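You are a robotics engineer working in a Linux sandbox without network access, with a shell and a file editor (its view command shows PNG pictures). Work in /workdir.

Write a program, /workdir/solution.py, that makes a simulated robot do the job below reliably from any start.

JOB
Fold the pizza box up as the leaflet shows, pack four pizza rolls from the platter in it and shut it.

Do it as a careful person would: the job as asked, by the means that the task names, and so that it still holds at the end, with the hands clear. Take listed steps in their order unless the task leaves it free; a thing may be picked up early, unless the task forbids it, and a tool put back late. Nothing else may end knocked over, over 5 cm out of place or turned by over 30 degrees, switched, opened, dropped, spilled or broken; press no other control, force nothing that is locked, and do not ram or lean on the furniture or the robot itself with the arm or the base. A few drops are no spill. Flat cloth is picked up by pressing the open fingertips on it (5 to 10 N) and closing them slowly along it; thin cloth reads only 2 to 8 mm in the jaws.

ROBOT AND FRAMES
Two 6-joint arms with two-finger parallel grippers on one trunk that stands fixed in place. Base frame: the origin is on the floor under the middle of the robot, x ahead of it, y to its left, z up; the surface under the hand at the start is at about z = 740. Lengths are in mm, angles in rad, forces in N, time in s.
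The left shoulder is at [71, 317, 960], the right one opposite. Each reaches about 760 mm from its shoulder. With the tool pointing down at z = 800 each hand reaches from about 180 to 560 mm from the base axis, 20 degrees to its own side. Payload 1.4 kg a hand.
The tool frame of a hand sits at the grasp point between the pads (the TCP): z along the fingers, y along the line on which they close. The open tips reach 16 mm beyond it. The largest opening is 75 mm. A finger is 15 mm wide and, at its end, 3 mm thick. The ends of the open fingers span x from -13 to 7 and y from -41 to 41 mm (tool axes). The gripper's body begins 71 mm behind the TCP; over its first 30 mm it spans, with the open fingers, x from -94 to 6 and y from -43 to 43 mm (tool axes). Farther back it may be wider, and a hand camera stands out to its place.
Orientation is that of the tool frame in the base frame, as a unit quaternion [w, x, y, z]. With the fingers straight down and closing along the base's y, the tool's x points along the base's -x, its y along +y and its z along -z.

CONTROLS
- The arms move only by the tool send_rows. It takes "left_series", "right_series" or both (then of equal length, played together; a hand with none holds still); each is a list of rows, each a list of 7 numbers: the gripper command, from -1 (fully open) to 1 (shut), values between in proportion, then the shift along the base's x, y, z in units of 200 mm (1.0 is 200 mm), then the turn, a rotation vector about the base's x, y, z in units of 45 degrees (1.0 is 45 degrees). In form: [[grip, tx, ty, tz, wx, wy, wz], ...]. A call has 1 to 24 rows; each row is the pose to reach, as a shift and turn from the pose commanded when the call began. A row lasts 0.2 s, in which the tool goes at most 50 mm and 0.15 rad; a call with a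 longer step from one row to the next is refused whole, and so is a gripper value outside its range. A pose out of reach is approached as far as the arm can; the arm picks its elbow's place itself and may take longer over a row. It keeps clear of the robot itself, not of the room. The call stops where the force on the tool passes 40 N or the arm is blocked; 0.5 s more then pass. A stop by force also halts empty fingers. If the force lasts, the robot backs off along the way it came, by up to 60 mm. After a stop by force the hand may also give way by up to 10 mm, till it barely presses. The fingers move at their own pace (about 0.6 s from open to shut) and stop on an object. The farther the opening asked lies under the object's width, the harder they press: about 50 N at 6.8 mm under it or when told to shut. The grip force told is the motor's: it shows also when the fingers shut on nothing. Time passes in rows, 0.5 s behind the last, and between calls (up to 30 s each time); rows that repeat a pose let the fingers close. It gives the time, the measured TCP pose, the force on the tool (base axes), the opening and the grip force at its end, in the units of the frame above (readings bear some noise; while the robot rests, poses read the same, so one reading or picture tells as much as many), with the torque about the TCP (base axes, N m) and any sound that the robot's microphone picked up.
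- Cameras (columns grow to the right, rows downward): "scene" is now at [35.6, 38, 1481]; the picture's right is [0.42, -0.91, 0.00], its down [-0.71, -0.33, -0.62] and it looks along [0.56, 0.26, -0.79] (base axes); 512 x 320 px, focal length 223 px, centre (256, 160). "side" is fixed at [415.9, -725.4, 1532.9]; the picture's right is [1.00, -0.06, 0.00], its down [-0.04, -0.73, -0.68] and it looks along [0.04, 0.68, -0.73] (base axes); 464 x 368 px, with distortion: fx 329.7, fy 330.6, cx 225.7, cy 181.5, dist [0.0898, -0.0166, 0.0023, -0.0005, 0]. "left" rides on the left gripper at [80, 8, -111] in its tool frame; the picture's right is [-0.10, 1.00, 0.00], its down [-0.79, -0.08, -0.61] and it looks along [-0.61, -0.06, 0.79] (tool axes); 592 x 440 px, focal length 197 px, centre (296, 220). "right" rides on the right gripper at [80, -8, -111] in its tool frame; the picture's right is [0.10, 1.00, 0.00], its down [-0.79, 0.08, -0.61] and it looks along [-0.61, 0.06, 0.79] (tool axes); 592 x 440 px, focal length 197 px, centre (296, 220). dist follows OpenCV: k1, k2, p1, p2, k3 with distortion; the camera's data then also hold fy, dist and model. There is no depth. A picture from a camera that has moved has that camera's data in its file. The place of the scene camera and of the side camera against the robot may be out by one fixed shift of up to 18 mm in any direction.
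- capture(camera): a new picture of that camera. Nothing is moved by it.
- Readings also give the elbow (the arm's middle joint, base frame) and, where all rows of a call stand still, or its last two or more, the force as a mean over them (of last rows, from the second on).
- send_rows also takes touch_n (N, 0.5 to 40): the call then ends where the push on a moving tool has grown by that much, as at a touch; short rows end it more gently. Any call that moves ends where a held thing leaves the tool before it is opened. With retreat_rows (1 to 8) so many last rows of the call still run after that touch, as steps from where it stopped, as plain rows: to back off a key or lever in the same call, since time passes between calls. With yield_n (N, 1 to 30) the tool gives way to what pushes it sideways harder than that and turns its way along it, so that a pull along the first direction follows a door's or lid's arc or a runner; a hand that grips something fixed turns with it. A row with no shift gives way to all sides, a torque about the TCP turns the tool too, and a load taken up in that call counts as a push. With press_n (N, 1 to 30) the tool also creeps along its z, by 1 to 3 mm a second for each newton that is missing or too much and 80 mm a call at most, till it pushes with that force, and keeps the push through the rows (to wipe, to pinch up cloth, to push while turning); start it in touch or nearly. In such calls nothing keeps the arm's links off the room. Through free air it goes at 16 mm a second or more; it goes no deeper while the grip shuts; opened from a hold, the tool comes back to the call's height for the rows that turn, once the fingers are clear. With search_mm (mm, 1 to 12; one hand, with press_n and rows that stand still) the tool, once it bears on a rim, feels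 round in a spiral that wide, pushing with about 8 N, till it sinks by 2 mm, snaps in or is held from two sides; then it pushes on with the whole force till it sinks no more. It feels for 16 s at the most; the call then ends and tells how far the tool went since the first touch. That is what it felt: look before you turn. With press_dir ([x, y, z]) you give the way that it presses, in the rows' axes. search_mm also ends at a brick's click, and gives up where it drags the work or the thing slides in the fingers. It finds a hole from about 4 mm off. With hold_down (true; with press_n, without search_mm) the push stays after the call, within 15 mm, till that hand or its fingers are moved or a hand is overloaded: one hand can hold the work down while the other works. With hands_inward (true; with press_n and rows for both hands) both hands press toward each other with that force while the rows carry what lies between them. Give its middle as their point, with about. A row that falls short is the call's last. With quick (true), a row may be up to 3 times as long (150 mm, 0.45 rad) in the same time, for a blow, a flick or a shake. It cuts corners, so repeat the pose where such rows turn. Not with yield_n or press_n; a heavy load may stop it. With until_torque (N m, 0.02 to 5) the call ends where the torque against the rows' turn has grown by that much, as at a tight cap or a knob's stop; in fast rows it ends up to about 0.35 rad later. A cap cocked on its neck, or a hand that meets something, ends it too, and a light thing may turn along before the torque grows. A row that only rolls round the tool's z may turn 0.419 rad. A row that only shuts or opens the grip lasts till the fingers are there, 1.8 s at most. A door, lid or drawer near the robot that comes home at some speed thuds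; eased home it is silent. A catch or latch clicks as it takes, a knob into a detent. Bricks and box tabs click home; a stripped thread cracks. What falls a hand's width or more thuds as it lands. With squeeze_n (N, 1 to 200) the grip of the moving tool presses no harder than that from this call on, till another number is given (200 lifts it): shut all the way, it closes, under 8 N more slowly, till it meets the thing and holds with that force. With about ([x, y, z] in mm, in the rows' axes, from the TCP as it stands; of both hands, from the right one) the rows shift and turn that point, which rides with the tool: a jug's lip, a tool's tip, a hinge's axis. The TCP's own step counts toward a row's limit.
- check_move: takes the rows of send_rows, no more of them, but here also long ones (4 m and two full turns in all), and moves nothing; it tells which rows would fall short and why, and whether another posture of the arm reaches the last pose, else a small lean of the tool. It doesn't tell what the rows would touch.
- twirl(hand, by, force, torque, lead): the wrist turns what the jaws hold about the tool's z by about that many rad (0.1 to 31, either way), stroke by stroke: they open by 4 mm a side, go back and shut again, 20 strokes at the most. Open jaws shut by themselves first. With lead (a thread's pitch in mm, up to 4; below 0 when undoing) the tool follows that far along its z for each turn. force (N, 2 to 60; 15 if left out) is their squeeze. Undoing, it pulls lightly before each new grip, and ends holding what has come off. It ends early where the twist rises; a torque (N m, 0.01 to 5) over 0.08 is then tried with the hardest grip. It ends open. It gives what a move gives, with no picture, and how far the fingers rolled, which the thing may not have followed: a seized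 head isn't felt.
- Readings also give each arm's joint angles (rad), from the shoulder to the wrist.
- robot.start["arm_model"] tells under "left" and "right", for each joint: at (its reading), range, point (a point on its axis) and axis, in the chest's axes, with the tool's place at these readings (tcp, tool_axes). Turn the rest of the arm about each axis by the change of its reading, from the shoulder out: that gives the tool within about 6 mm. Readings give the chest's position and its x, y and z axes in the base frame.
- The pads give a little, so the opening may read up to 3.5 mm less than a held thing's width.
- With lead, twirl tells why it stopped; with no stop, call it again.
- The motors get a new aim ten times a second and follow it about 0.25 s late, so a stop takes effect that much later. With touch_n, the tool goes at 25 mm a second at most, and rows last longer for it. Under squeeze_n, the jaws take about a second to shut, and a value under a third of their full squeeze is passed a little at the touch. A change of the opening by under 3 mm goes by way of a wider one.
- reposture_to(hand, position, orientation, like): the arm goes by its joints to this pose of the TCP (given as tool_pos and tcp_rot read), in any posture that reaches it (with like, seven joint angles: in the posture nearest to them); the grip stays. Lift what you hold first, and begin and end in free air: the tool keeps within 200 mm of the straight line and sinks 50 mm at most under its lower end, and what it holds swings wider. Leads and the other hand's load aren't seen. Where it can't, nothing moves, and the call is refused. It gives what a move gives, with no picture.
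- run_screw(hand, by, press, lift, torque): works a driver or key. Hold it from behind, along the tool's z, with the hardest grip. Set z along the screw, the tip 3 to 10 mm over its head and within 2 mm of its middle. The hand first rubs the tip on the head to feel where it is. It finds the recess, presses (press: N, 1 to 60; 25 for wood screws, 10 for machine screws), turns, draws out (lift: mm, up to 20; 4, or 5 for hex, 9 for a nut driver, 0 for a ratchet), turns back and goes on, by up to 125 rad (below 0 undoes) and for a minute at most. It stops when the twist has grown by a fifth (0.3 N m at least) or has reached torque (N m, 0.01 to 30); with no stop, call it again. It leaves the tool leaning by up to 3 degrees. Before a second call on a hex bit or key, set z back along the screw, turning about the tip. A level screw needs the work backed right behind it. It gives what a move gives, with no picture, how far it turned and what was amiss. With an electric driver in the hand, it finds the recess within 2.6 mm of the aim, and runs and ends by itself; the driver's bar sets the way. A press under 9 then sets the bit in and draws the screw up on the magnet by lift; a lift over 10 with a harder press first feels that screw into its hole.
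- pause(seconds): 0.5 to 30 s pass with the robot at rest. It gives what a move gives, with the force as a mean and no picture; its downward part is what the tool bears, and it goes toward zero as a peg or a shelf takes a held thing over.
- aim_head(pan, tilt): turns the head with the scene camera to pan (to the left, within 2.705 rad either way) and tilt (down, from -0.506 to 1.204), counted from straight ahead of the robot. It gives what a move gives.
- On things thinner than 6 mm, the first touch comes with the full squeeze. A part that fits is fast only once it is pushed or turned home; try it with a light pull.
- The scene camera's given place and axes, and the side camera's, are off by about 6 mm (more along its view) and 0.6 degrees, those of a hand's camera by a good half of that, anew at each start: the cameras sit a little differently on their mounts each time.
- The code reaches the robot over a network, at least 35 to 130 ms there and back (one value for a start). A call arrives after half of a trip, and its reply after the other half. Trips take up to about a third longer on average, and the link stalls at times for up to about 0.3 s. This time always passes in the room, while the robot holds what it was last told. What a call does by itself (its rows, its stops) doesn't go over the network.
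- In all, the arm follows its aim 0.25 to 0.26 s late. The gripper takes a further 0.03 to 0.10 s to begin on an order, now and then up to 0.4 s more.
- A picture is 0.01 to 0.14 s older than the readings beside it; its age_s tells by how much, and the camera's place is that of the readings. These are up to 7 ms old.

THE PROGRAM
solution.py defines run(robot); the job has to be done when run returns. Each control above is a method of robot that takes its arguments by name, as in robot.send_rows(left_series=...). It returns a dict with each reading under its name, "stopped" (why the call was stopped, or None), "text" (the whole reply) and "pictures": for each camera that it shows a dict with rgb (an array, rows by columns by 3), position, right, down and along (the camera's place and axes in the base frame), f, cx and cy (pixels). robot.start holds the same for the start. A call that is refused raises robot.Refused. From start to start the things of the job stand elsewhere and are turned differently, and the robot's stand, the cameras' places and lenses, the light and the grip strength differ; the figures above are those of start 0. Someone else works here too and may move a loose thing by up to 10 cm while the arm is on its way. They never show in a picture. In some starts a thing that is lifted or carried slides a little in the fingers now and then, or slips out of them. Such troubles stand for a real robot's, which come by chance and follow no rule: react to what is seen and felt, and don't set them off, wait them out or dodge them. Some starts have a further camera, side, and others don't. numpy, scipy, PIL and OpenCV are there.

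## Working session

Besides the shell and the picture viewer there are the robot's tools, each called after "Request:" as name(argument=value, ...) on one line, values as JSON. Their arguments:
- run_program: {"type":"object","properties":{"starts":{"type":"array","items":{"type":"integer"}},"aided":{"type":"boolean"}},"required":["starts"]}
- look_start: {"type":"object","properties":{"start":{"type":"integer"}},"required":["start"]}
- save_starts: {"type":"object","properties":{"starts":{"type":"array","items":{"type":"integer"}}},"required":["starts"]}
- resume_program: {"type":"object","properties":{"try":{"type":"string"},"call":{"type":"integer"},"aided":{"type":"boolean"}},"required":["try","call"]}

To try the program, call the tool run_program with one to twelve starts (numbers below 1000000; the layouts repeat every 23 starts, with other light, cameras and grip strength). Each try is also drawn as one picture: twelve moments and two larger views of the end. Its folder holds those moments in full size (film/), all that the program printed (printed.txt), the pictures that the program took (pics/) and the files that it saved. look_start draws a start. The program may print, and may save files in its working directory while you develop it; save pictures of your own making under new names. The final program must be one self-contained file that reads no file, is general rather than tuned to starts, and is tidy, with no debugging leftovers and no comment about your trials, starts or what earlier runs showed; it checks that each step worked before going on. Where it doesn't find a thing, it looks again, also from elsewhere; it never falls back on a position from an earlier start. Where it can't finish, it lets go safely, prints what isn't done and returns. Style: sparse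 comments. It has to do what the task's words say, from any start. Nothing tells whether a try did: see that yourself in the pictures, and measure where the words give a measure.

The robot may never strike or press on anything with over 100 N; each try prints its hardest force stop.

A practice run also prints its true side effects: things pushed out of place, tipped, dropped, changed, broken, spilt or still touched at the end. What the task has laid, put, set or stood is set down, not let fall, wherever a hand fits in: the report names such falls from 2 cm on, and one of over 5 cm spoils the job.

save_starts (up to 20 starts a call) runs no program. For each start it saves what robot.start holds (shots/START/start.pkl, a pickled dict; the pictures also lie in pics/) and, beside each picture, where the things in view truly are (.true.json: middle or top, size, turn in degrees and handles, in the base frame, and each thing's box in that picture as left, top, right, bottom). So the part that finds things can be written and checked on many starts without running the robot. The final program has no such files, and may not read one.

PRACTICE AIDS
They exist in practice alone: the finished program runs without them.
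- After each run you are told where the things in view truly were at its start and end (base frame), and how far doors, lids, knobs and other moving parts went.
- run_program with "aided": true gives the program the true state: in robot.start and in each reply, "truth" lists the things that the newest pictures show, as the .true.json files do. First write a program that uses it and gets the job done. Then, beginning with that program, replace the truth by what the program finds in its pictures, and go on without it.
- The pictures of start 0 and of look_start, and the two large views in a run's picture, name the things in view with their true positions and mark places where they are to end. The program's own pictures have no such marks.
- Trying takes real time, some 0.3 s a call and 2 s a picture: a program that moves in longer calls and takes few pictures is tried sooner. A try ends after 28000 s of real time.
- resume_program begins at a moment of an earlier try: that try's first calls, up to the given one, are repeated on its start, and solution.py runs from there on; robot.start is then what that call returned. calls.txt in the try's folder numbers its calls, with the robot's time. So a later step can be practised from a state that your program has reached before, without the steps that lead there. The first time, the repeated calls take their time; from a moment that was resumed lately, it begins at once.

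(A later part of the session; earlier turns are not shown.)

```bash
cd /workdir; cat src/c_arms.py
```

```text
# ---- Moving and looking

class Arms:
    """Moves the hands to true poses in the box frame, and keeps track of the box."""

    def __init__(self, robot):
        self.robot, self.last, self.est = robot, robot.start, Estimate()
        self.command = {hand: self.read(hand) for hand in HANDS}
        self.opening = {hand: 75. for hand in HANDS}
        self.bias = {hand: np.zeros(3) for hand in HANDS}
        self.unsure, self.rolls, self.clicked = {}, [], False
        self.random = np.random.default_rng(0)

    @property
    def box(self):
        return self.est.box()

    @property
    def angles(self):
        return self.est.x[ANGLES]

    def crease(self, name):
        return crease(self.angles, name)

    def read(self, hand):
        w, *xyz = self.last[hand + '_tcp_rot']
        return T(Rotation.from_quat([*xyz, w]).as_matrix(), self.last[hand + '_tool_pos'])

    def q(self, hand):
        return ik(hand, self.read(hand))[0]

    def at(self, hand):
        return inv(self.box) @ self.est.tool(hand, self.q(hand))

    def tip(self, hand):
        return apply(self.at(hand), [0, 0, 16])

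    def jaws(self, hand):
        return self.last[hand + '_finger_gap']

    def tip_jacobian(self, hand, q, y=0):
        A, points, axes = joint_axes(hand, q)
        return np.cross(axes, (apply(A, [1, y, 16]) - points) / 1000)

    def aim(self, hand, M, force=None, y=0):
        """The command for a pose, led beyond it so that the soft joints give this force at the tip."""
        A = self.est.reading(hand, T(None, self.bias[hand]) @ self.box @ M)
        if force is None:
            return A
        q = ik(hand, A)[0]
        lead = self.tip_jacobian(hand, q, y) @ self.box[:3, :3] @ force / STIFFNESS
        X = fk(hand, q + lead)
        return fk(hand, q + lead / max(1, apart(A, X, 105, .36), abs(X[2, 3] - A[2, 3]) / 75))

    def play(self, hand, way, step=40, turn=.13, resumes=3, **options):
        """Sends the arm through pairs of a command and an opening; False if it was stopped."""
        A, gap, rows = self.command[hand], self.opening[hand], []
        reached = A
        for M, wanted in way:
            gap = gap if wanted is None else wanted
            for X in between(A, M, step, turn):
                if ik(hand, X)[1] < -.25:
                    raise Stuck('a pose is out of reach')
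                rows += [(Y, gap) for Y in between(reached, within_reach(hand, X), 49.5, .1495)]
                reached = rows[-1][0]
            A = M
        while rows:
            size = int(np.ceil(len(rows) / np.ceil(len(rows) / 24)))
            series = [[float(v) for v in (np.clip(1 - gap / 37.5, -1, 1), *shift / 200, *w / rad(45))]
                      for M, gap in rows[:size] for shift, w in [change(self.command[hand], M)]]
            self.last = self.robot.send_rows(**{hand + '_series': series}, **options)
            text = self.last['text']
            self.clicked |= 'click' in text
            cut = re.search(r'(?:stopped in|out of reach.*?) rows? (\d+)', text)
            done = min(int(cut[1]), size) if cut else size
            self.command[hand], self.opening[hand] = rows[done - 1]
            if self.last['stopped']:
                self.command[hand] = self.read(hand)
                if resumes and 'left the tool' in text:
                    return self.play(hand, rows[done - 1:], step, turn, resumes - 1, **options)
            if cut or self.last['stopped']:
                return False
            rows = rows[size:]
        return True

    def move(self, hand, way, **options):
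        """The way holds a pose and an opening, and where it presses a force and the tip's y."""
        return self.play(hand, [(self.aim(hand, M, *push), gap) for M, gap, *push in way], **options)

    def to(self, hand, M, gap=None, force=None, **options):
        return self.move(hand, [(M, gap, force)], **options)

    def stay(self, hand, rows, gap=None, **options):
        return self.play(hand, [(self.command[hand], gap)] * rows, **options)

    def exact(self, hand, M, gap=None, tolerance=1.5):
        """Goes to a pose and makes up for what friction and sag leave short."""
        for k in range(4):
            self.to(hand, M, gap)
            error = self.box[:3, :3] @ (M - self.at(hand))[:3, 3]
            if norm(error) < tolerance or k == 3:
                return
            self.bias[hand] = np.clip(self.bias[hand] + np.clip(.8 * error, -8, 8), -15, 15)

    def follow(self, hand, M, gap=None, most=18, tolerance=2, tries=2):
        """Goes to a pose against a light resistance; gives how far the tip stays short."""
        q = ik(hand, self.aim(hand, M))[0]
        for _ in range(tries):
            lag = ik(hand, self.command[hand])[0] - self.q(hand)
            J = self.tip_jacobian(hand, self.q(hand)) / np.sqrt(STIFFNESS)[:, None]
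            push = norm(np.linalg.lstsq(J, lag * np.sqrt(STIFFNESS), rcond=None)[0])
            going = self.play(hand, [(fk(hand, q + lag * min(1, most / (push + .01))), gap)], 12)
            short = norm(apply(M, [0, 0, 16]) - self.tip(hand))
            if short < tolerance or not going:
                break
        return short

    def clearance(self, hand, Q, gap, skip=(), fingers=True, others=None):
        """For each posture, the least clearance from room, card, rolls and the other arm."""
        P, r = spheres(hand, Q + self.est.joint_error(hand, Q[-1]), gap)
        near = clear_of_card(P, self.box, self.angles, skip)
        for xy in self.rolls:
            near = np.minimum(near, np.hypot(np.maximum(norm(P[..., :2] - xy, axis=-1) - 26, 0),
                                             np.maximum(P[..., 2] - TABLE - 24, 0)))
        mate = other(hand)
        arms = [clear_of_arm(P, r, *spheres(mate, q, self.jaws(mate))) - 10
                for q in ([self.q(mate)] if others is None else others)]
        things = (near - r)[:, :None if fingers else -FINGER_BEADS].min(1)
        return np.min([clear_of_room(P, r, self.est.leaflet), things, *arms], 0)

    def route(self, hand, goal, gap):
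        """Postures that lead to a command through free air, and the clearance they have to spare."""
        poses = self.read(hand), goal
        ends = postures(hand, poses)[0]
        slack = self.clearance(hand, ends, gap) - 3

        def judge(via):
            stops = [ends[0], *via, ends[1]]
            Q = np.vstack([np.linspace(a, b, int(abs(b - a).max() / .07) + 2)[1:]
                           for a, b in zip(stops, stops[1:])])
            need = np.min([d + 60 * abs(Q - q).max(1) for d, q in zip(slack, ends)], 0)
            return Q, (self.clearance(hand, Q, gap) - np.minimum(need, 22)).min()

        best = judge([])
        for k in range(150):
            if best[1] >= 0:
                break
            lift, via = (30, 60, 100, 150)[k % 4], []
            for M, q in zip(poses, ends):
                higher, margin = ik(hand, raised(M, lift))
                via.append(higher if margin > 0 else q - [0, lift / 400, 0, 0, 0, 0])
            if k > 3:
                detour = np.mean(via, 0) + self.random.normal(0, .35, 6) * [1, 1, 1, 1.5, 1.5, 1]
                via = [via[0], detour, via[1]][k % 3 == 0:3 - (k % 5 == 0)]
            via = np.clip(via, LIMITS[:, 0] + .05, LIMITS[:, 1] - .05)
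            best = max(best, judge(via), key=lambda t: t[1])
        return best

    def resync(self, hand):
        astray = apart(self.command[hand], self.read(hand), 11, .05) > 1
        if astray:
            self.command[hand] = self.read(hand)
        return astray

    def travel(self, hand, M, gap=None, least=-15):
        self.bias[hand] = np.zeros(3)
        gap, goal = self.opening[hand] if gap is None else gap, self.aim(hand, M)
        Q, spare = self.route(hand, goal, gap)
        if spare < least:
            raise Stuck('there is no clear way')
        self.resync(hand)
        arrived = self.play(hand, [(fk(hand, q), gap) for q in Q[(len(Q) - 1) % 2::2]], 48, .145)
        if not arrived or self.resync(hand) and not self.play(hand, [(goal, gap)]):
            raise Stuck('the arm was stopped on its way')

    def park(self, hand):
        if apart(self.read(hand), PARKED[hand], 60, .3) < 1:
            return
        q = self.q(hand)
        if q[2] < .9:
            self.play(hand, [(fk(hand, q + [0, -.35, .45, -.1, 0, 0]), None)])
        self.travel(hand, inv(self.box) @ PARKED[hand], least=-np.inf)

    def rate(self, hand, poses, gap=20, skip=NAMES, fingers=False, others=None):
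        """Up to 1 for poses that are well within reach and clear; minus infinity if they won't do."""
        Q, margin = postures(hand, [self.aim(hand, M) for M in poses])
        clear = self.clearance(hand, Q, gap, skip, fingers, others).min() if margin > .02 else -99
        if clear < -3:
            return -np.inf
        return min(margin / .25, clear / 15, 1) - (clear < 0) - .02 * abs(Q[0] - self.q(hand)).max()

    def choose(self, hand, options, poses, cost=lambda *option: 0, **room):
        score, best = max(((self.rate(hand, poses(*option), **room) - cost(*option), option)
                           for option in options), default=(-np.inf, None))
        if score == -np.inf:
            raise Stuck('the place is out of reach')
        return best

    def approach(self, hand, opening, options, poses, *cost, **room):
        """Goes to the first pose of the best option, and makes sure that the box is still there."""
        options = list(options)
        unseen = 0
        for _ in range(5):
            best, before = self.choose(hand, options, poses, *cost, **room), self.box
            self.travel(hand, poses(*best)[0], opening)
            if unseen == 2:
                return best
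            seen, kept = self.look(hand), apart(before, self.box, 15, .08) < 1
            if seen and kept:
                return best
            unseen = unseen + 1 if kept else 0
            if apart(before, self.box, 45, .2) > 1:
                break
        raise Stuck('the box is no longer where it was')

    def capture(self, camera):
        return self.robot.capture(camera=camera)['pictures'][camera]

    def arm_mask(self, picture, hands):
        mask = np.zeros(picture['rgb'].shape[:2], np.uint8)
        for hand in hands:
            P, radii = spheres(hand, self.q(hand), self.jaws(hand))
            P = apply(inv(camera_pose(picture)), P[0])
            for u, p, r in zip(project(picture, P), P, radii):
                if p[2] > r + 20:
                    size = (r + 12) * picture['f'] * norm(p) / p[2]**2
                    cv2.circle(mask, (int(u[0]), int(u[1])), int(size), 1, -1)
        return mask

    def view(self, hand, q=None, picture=None):
        picture = picture or self.capture(hand)
        hidden = self.arm_mask(picture, [other(hand)])
        hidden |= own_hand(picture, self.est.eye[hand], self.jaws(hand))
        return View(hand, self.q(hand) if q is None else q, picture, hidden)

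    def priors(self, view):
        """Ever wider beliefs of where the box is, each with the trust that it deserves."""
        for wide in (0, 1, 2.5):
            prior, i = copy.deepcopy(self.est), PLAY[view.hand]
            prior.P[i, i] += (wide * PLAY_SPREAD)**2
            prior.shake(5 * wide, 2 * wide)
            yield prior, 1 - .04 * wide
        C = self.est.camera(view.hand, view.q)[0]
        for _, *place in locate(view.picture, view.hidden, C, self.angles, self.est.x[:3], 126, 40):
            prior = copy.deepcopy(self.est)
            prior.place(place, 8, 3)
            yield prior, .8

    def explain(self, view, prior):
        """Fits a belief to a view, searching the angles of creases that are unsure or amiss."""
        new, merit = prior.updated(view, self.unsure)
        if new.share < .5:
            return new, merit
        again = False
        for name, fitting, showing in zip(HINGES, new.fitting[1:], new.showing[1:]):
            if new.loose(name) and (name in self.unsure or showing >= 12 and fitting < .3 * showing):
                low, high = self.unsure.get(name, (-9, 111))
                tried = np.r_[new.angle(name), np.arange(low, high + 1, 3.)]
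                scores = [new.score(view, **{name: a}) - abs(a - tried[0]) / 20 for a in tried]
                if name in self.unsure or max(scores) > scores[0] + 8:
                    again = True
                    for estimate in (prior, new):
                        estimate.guess(name, tried[np.argmax(scores)], 3)
        return prior.updated(view, start=new.x) if again else (new, merit)

    def fit(self, view):
        """Updates the estimate from a view, if the view bears it out."""
        self.est.moved(view.hand, view.q)
        fits = []
        for k, (prior, trust) in enumerate(self.priors(view)):
            new, merit = self.explain(view, prior)
            fits.append((merit * trust, new))
            new = max(fits, key=lambda t: t[0])[1]
            if new.count > 40 and new.share > (.84 if k < 2 else .66 if new.locked else .72):
                break
        good = new.count > 40 and new.share > (.56 if new.count > 100 else .66)
        if good:
            self.est, self.unsure = new, {}
        return good

    def viewpoint(self, hand, X, Y, z, leans, azimuths=range(0, 360, 30), gap=None):
        def poses(azimuth, lean):
            return [over(X, Y, z, azimuth, lean)]

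        best = self.choose(hand, product(azimuths, leans), poses, gap=75, skip=(), fingers=True)
        self.travel(hand, poses(*best)[0], gap)

    def expect(self, **spans):
        """For creases just worked on: the least, the likeliest and the greatest angle."""
        for name, (low, likely, high) in spans.items():
            self.est.guess(name, likely, 4)
            self.unsure[name] = low, high

    def look(self, hand):
        """Finds the box again; False if the hand had to go elsewhere for it."""
        if self.fit(self.view(hand)):
            return True
        self.est.shake(10, 4)
        self.look_around(hand)
        return False

    def look_around(self, hand):
        for X, Y, z in ((0, 30, 130), (-100, 60, 170), (70, 40, 110), (130, 0, 100)):
            try:
                self.viewpoint(hand, X, Y, z, (-35, -15, 15, 35))
            except Stuck:
                continue
            if self.fit(self.view(hand)):
                return
        raise Stuck('the box is not to be seen')

    def survey(self, hand, spots):
        """Learns the errors of an arm and of its camera from views of the blank."""
        shots = []
        for k, (X, Y, z, lean) in enumerate(spots):
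            try:
                self.viewpoint(hand, X, Y, z, (-lean, lean), range(20 * k, 360, 60), 75)
            except Stuck:
                continue
            shots.append((self.q(hand), self.capture(hand)))
            mount = inv(self.read(hand)) @ camera_pose(shots[-1][1])
        if not shots:
            raise Stuck('the blank is out of reach')
        eye = hand_eye([picture for _, picture in shots], mount)
        self.est.eye[hand] = mount if eye is None else eye
        if not [shot for shot in shots if self.fit(self.view(hand, *shot))]:
            del self.est.eye[hand]
            raise Stuck('the blank is not to be seen')
```

```bash
cd /workdir; cat src/a_geometry.py
```

```text
"""Folds a pizza box from its flat blank, packs four rolls in it and shuts it.

Lengths are in mm. The box frame stands on the table under the middle of the base panel, X toward
the front wall and Y toward the near side. In panel names n is near and f is far; S is a side,
FE and BE are ears, FW, WT and IW make the front wall, BW is the back wall, W a wing, FL the flap.
"""
import copy
import re
from itertools import cycle, product

import cv2
import numpy as np
from scipy.ndimage import map_coordinates
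from scipy.spatial.transform import Rotation

HANDS = LEFT, RIGHT = 'left', 'right'
TABLE = 740
UP = np.array([0, 0, 1.])
DOWN = np.diag([-1., 1, -1])
rad, norm = np.radians, np.linalg.norm


class Stuck(Exception):
    """A step cannot go on as things stand."""


# ---- Rigid motions

def rotv(w):
    angle = np.sqrt(np.dot(w, w))
    if angle < 1e-12:
        return np.eye(3)
    x, y, z = np.asarray(w) / angle
    K = np.array([[0, -z, y], [z, 0, -x], [-y, x, 0]])
    return np.eye(3) + np.sin(angle) * K + (1 - np.cos(angle)) * K @ K


def rx(deg):
    return rotv([rad(deg), 0, 0])


def ry(deg):
    return rotv([0, rad(deg), 0])


def rz(deg):
    return rotv([0, 0, rad(deg)])


def T(R=None, p=(0, 0, 0)):
    M = np.eye(4)
    M[:3, 3] = p
    if R is not None:
        M[:3, :3] = R
    return M


def inv(M):
    return T(M[:3, :3].T, -M[:3, :3].T @ M[:3, 3])


def apply(M, points):
    return np.asarray(points, float) @ M[:3, :3].T + M[:3, 3]


def about(point, w):
    R = rotv(w)
    return T(R, point - R @ point)


def change(A, B):
    """The shift and the rotation vector that take pose A to pose B."""
    return B[:3, 3] - A[:3, 3], Rotation.from_matrix(B[:3, :3] @ A[:3, :3].T).as_rotvec()


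def apart(A, B, mm, angle):
    """How many steps of this length or this turn lie between two poses."""
    shift, turn = change(A, B)
    return max(norm(shift) / mm, norm(turn) / angle)


def between(A, B, mm, angle):
    shift, turn = change(A, B)
    count = int(apart(A, B, mm, angle)) + 1
    return [T(rotv(t * turn) @ A[:3, :3], A[:3, 3] + t * shift)
            for t in np.arange(1, count + 1) / count]


def x_y_yaw(M):
    return M[0, 3], M[1, 3], np.arctan2(M[1, 0], M[0, 0])


def raised(M, dz):
    return T(None, [0, 0, dz]) @ M


def drawn_back(M, distance):
    return M @ T(None, [0, 0, -distance])


def polar(r, deg):
    return r * np.array([np.cos(rad(deg)), np.sin(rad(deg))])


# ---- The arms

SIGN = {LEFT: -1, RIGHT: 1}
LIMITS = np.array([[-2.583, 3.019], [-1.535, 2.059], [.035, 3.054],
                   [-1.535, 1.535], [.035, 3.106], [-2.059, 2.059]])
STIFFNESS = np.array([80, 80, 80, 10, 10, 10])
UPPER_ARM, FOREARM, CRANK = 264., np.hypot(245, 60), np.arctan2(60, 245)
PARKED = {hand: T(DOWN, [215, -610 * SIGN[hand], 950]) for hand in HANDS}


def other(hand):
    return RIGHT if hand == LEFT else LEFT


def links(hand, Q):
    """For each posture in Q, the frames of the six links and of the tool."""
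    s, Q = SIGN[hand], np.atleast_2d(Q).T
    A, out = np.eye(4), []
    for offset, axis, angle in (([60, -300 * s, 960], 2, s * Q[0]), ([20, 0, 0], 1, Q[1]),
                                ([0, 0, 264], 1, Q[2] - np.pi / 2),
                                ([245, 0, 60], 1, Q[3] - np.pi / 2),
                                ([0, 0, -74], 0, -s * (Q[4] - np.pi / 2)),
                                ([0, 0, 0], 2, -s * Q[5])):
        M = np.tile(T(None, offset), (len(angle), 1, 1))
        i, j = (axis + 1) % 3, (axis + 2) % 3
        M[:, i, i] = M[:, j, j] = np.cos(angle)
        M[:, j, i], M[:, i, j] = np.sin(angle), -np.sin(angle)
        A = A @ M
        out.append(A)
    return out + [A @ T(DOWN, [-44, 0, -166.3])]


def fk(hand, q):
    return links(hand, q)[6][0]


def joint_axes(hand, q):
    """The tool's pose, and a point on and the direction of each joint's axis."""
    s, F = SIGN[hand], np.array(links(hand, q))[:, 0]
    local = [[0, 0, s], [0, 1, 0], [0, 1, 0], [0, 1, 0], [-s, 0, 0], [0, 0, -s]]
    return F[6], F[:6, :3, 3], np.einsum('nij,nj->ni', F[:6, :3, :3], local)


def ik(hand, M):
    """The joint angles for a pose and their least margin to a limit, below 0 out of reach."""
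    s = SIGN[hand]
    wrist = apply(M, [-44, 0, -166.3]) - [60, -300 * s, 960]
    swing = np.arctan2(wrist[1], wrist[0])
    B = rotv([0, 0, -swing]) @ M[:3, :3] @ DOWN
    lean = np.arcsin(np.clip(-B[1, 2], -1, 1))
    pitch, roll = np.arctan2(B[0, 2], B[2, 2]), np.arctan2(B[1, 0], B[1, 1])
    r, z = np.hypot(*wrist[:2]) - 20 + 74 * np.sin(pitch), wrist[2] + 74 * np.cos(pitch)
    span = np.hypot(r, z)
    bend = np.arccos(np.clip((span**2 - UPPER_ARM**2 - FOREARM**2)
                             / (2 * UPPER_ARM * FOREARM), -1, 1))
    shoulder = np.arctan2(r, z) - np.arctan2(FOREARM * np.sin(bend),
                                             UPPER_ARM + FOREARM * np.cos(bend))
    elbow = bend + CRANK
    q = np.array([s * swing, shoulder, elbow, pitch - shoulder - elbow + np.pi,
                  np.pi / 2 - s * lean, -s * roll])
    return q, min((q - LIMITS[:, 0]).min(), (LIMITS[:, 1] - q).min(),
                  (UPPER_ARM + FOREARM - 8 - span) / 100)


def postures(hand, poses):
    Q, margins = zip(*(ik(hand, M) for M in poses))
    return np.array(Q), min(margins)


def within_reach(hand, M):
    """A pose near M that keeps off the joint limits and off the stretched elbow."""
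    q = ik(hand, M)[0]
    low = LIMITS[:, 0] + [.02, .02, .5, .02, .02, .02]
    q += max(low[2] - q[2], 0) * np.array([0, -.5, 1, -.5, 0, 0])
    return fk(hand, np.clip(q, low, LIMITS[:, 1] - .02))


def gravity_load(hand, q):
    """The weight's torque on the four middle joints, less its usual value."""
    _, points, axes = joint_axes(hand, q)
    F, torque = links(hand, q), np.zeros(6)
    for i, centre, kg in ((1, [0, 0, 132], 1.3), (2, [122, 0, 55], 1.), (3, [0, 0, -50], .45),
                          (4, [0, 0, -10], .4), (5, [-10, 0, -75], .75)):
        moment = np.cross(apply(F[i][0], centre) - points[:i + 1], [0, 0, -9.81e-3 * kg])
        torque[:i + 1] += (moment * axes[:i + 1]).sum(1)
    return torque[1:5] - [10.5, 5, 0, 0]


def beads(a, b, radius, count):
    return [[*c, radius] for c in np.linspace(a, b, count)]


def finger_beads(gap):
    out = []
    for side, (x0, x1, z, r, count) in product((-1, 1), (
            (-4, 4, 13.5, 2.5, 2), (-16, 3, 0, 3.5, 3),
            (-31, 0, -20, 6.5, 3), (-48, -5, -40, 12, 3))):
        y = side * (gap / 2 + .8 * r)
        out += beads([x0, y, z], [x1, y, z], r, count)
    return out


ARM_BEADS = [(1, beads([0, 0, 60], [0, 0, 264], 45, 5)),
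             (2, beads([0, 0, 0], [50, 0, 60], 45, 2) + beads([90, 0, 60], [245, 0, 60], 40, 5)),
             (3, beads([0, 0, 0], [60, 0, -25], 42, 2) + beads([70, 0, -74], [0, 0, -74], 38, 3)),
             (6, beads([-44, 0, -166], [-44, 0, -110], 34, 3)
              + beads([20, 0, -128], [85, 0, -118], 21, 4)
              + [b for y in (-32, 0, 32) for b in beads([-78, y, -76], [-10, y, -76], 18, 3)])]
FINGER_BEADS = len(finger_beads(0))


def spheres(hand, Q, gap):
    """Spheres that fill the arm in each posture: their centres and radii, the fingers last."""
    F, centres, radii = links(hand, Q), [], []
    for i, part in ARM_BEADS + [(6, finger_beads(gap))]:
        part = np.array(part, float)
        centres.append(np.einsum('nij,kj->nki', F[i][:, :3, :3], part[:, :3])
                       + F[i][:, None, :3, 3])
        radii.append(part[:, 3])
    return np.concatenate(centres, 1), np.concatenate(radii)


def clear_of_room(P, r, leaflet):
    """Clearance from the robot's own trunk and from the leaflet, which leans back from its foot."""
    P, r = P[:, 5:], r[5:]
    gaps = [norm(np.maximum(np.maximum(low - P, P - high), 0), axis=-1) for low, high in
            np.array([[[-300, -430, 0], [180, 430, 880]], [[-100, -90, 880], [90, 90, 1600]]])]
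    for x, y in leaflet:
        gaps.append(np.hypot(np.maximum(.97 * (x - P[..., 0] + .25 * (P[..., 2] - TABLE)), 0),
                             np.maximum(abs(P[..., 1] - y) - 20, 0)))
    return (np.min(gaps, 0) - r).min(1)


def clear_of_arm(P, r, P2, r2):
    keep = r > 10
    keep[-FINGER_BEADS::FINGER_BEADS // 2] = True
    distance = norm(P[:, keep, None] - P2[:, None, keep], axis=-1)
    return (distance - r[keep, None] - r2[keep]).min((1, 2))


# ---- The blank

def mirrored(half):
    return half + [(x, -y) for x, y in half[::-1]]


def blank():
    """For each panel: its parent, a point on its crease, the way from there into it, its outline."""
    panels = {
        'base': (None, (0, 0), (1, 0), mirrored([(96.6, 91.6), (-96.6, 91.6)])),
        'FW': ('base', (96.6, 0), (1, 0), mirrored([(144.7, 92.5), (96.6, 92.5)])),
        'WT': ('FW', (144.7, 0), (1, 0), mirrored([(151.3, 88.5), (144.7, 88.5)])),
        'IW': ('WT', (151.3, 0), (1, 0), mirrored([(196.5, 33), (199.5, 35), (199.5, 66.5),
                                                   (196.5, 68.5), (196.5, 86.5), (151.3, 88.5)])),
        'BW': ('base', (-96.6, 0), (-1, 0), mirrored([(-96.6, 91.6), (-144.7, 91.6)])),
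        'LID': ('BW', (-144.7, 0), (-1, 0), mirrored([(-144.7, 87), (-328, 87)])),
        'FL': ('LID', (-328, 0), (-1, 0), mirrored([(-328, 81.5), (-367.3, 71)]))}
    for side, m in (('n', 1), ('f', -1)):
        for name, parent, point, way, outline in (
                ('S', 'base', (0, 91.6), (0, 1),
                 [(93.2, 91.6), (93.2, 140), (-93.4, 140), (-93.4, 91.6)]),
                ('FE', side + 'S', (93.2, 116), (1, 0),
                 [(93.2, 94.9), (152.5, 94.9), (152.5, 127.3), (133.5, 137.9), (93.2, 137.9)]),
                ('BE', side + 'S', (-93.4, 116), (-1, 0),
                 [(-93.4, 138), (-130, 138), (-149, 127.5), (-149, 94.7), (-93.4, 94.7)]),
                ('W', 'LID', (-236, 87), (0, 1),
                 [(-150, 87), (-153, 96), (-159, 104), (-169, 112.5), (-180, 119.5),
                  (-196, 126.8), (-305, 126.8), (-321.5, 87)])):
            panels[side + name] = (parent, (point[0], m * point[1]), (way[0], m * way[1]),
                                   [(x, m * y) for x, y in outline][::m])
    return panels


PANELS = blank()
NAMES = list(PANELS)
HINGES = NAMES[1:]
FLAT = np.zeros(len(HINGES))
SLOTS = [[(87.5, m * 32), (87.5, m * 68.5), (91.4, m * 68.5), (91.4, m * 32)][::m] for m in (1, -1)]
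WIDTH = {'nS': 48.3, 'fS': 48.3, 'nW': 39.8, 'fW': 39.8, 'FL': 39.3}
LOCKED = dict(FW=89.6, WT=80, IW=100, nFE=90, fFE=90, nS=88.7, fS=88.7)


def hangs_on(name, root):
    return name is not None and (name == root or hangs_on(PANELS[name][0], root))


def frames(angles):
    """For each panel, the map from the flat blank, whose middle plane is z = 0, to the box frame."""
    F = {'base': T(None, [0, 0, 1.5])}
    for name, angle in zip(HINGES, angles):
        parent, point, (x, y), _ = PANELS[name]
        F[name] = F[parent] @ about([*point, 0], [y * angle, -x * angle, 0])
    return F


def crease(angles, name):
    """A crease's frame: x along it, y into its panel as if that lay flat."""
    parent, point, way, _ = PANELS[name]
    y = np.array([*way, 0.])
    return frames(angles)[parent] @ T(np.c_[np.cross(y, UP), y, UP], [*point, 0])


def hull(outline):
    """A panel as half planes: outward normals and offsets."""
    corners = cv2.convexHull(np.float32(outline))[:, 0].astype(float)
    sides = np.roll(corners, -1, 0) - corners
    normals = np.c_[sides[:, 1], -sides[:, 0]] / norm(sides, axis=1)[:, None]
    normals *= np.sign(((corners - corners.mean(0)) * normals).sum(1))[:, None]
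    return normals, (normals * corners).sum(1)


def edge_points():
    """Points on the cut edges and along the front wall's top: place, normal, panel, whether cut."""
    out = [([146.2, y, 0], [1, 0, 0], NAMES.index('FW'), False) for y in np.arange(-86, 87, 4.)]
    for i, (name, (parent, _, _, outline)) in enumerate(PANELS.items()):
        creases = [PANELS[c][1:3] for c in HINGES if name in (c, PANELS[c][0])]
        for ring in map(np.array, [outline] + (SLOTS if parent is None else [])):
            for a, b in zip(ring, np.roll(ring, -1, 0)):
                if any(abs((a - point) @ way) + abs((b - point) @ way) < .1
                       for point, way in creases):
                    continue
                count, (x, y) = int(norm(b - a) / 4), (b - a) / norm(b - a)
                out += [([*(a + (b - a) * (k + .5) / count), 0], [y, -x, 0], i, True)
                        for k in range(count)]
    return map(np.array, zip(*out))


HULLS = [hull(PANELS[name][3]) for name in NAMES]
EDGE_POINT, EDGE_NORMAL, EDGE_PANEL, EDGE_CUT = edge_points()
EDGE_WHEN_LOCKED = ~np.isin(np.array(NAMES)[EDGE_PANEL], ['base', 'WT', 'IW', 'nFE', 'fFE'])
MOVED_BY = np.array([[hangs_on(name, hinge) for hinge in HINGES] for name in NAMES])


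def clear_of_card(P, B, angles, skip):
    """Distance from the table and from the panels."""
    F, distance = frames(angles), P[..., 2] - B[2, 3]
    for name, (normals, offsets) in zip(NAMES, HULLS):
        if name not in skip:
            X = apply(inv(B @ F[name]), P)
            outside = np.maximum((X[..., :2] @ normals.T - offsets).max(-1), 0)
            distance = np.minimum(distance, np.hypot(outside, X[..., 2]) - 1.5)
    return distance


def finger(frame, x, y, z, phi, gap, flip, pitch=0, which=0):
    """The tool's pose with a fingertip at x, y, z of a crease's frame.

    The hand stands at phi degrees over that frame's y and closes across the crease. The tip is
    that of the outer finger (which = 1) or of the inner one (-1), or the point between them (0).
    """
    R = rx(phi - 90) @ ry(pitch) @ rz(180 * flip) @ DOWN
    corner = np.clip(.5 - 60 * R[2, 0], -7, 6) if pitch else .5
    return frame @ T(R, [x, y, z] - R @ [corner, which * (-1)**flip * gap / 2, 16])


def over(X, Y, z, azimuth, lean=0):
    """The tool's pose with its tip over a point of the box frame, leaning along its own x."""
    return finger(T(rz(azimuth), [X, Y, 0]), 0, 0, z, 90, 0, 0, lean)


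def lasting(peak):
    """The angle that a crease springs back to from this one."""
    return np.interp(peak, [14, 43, 91, 106, 120, 145, 160], [0, 17, 52, 55, 63, 82, 91])
```

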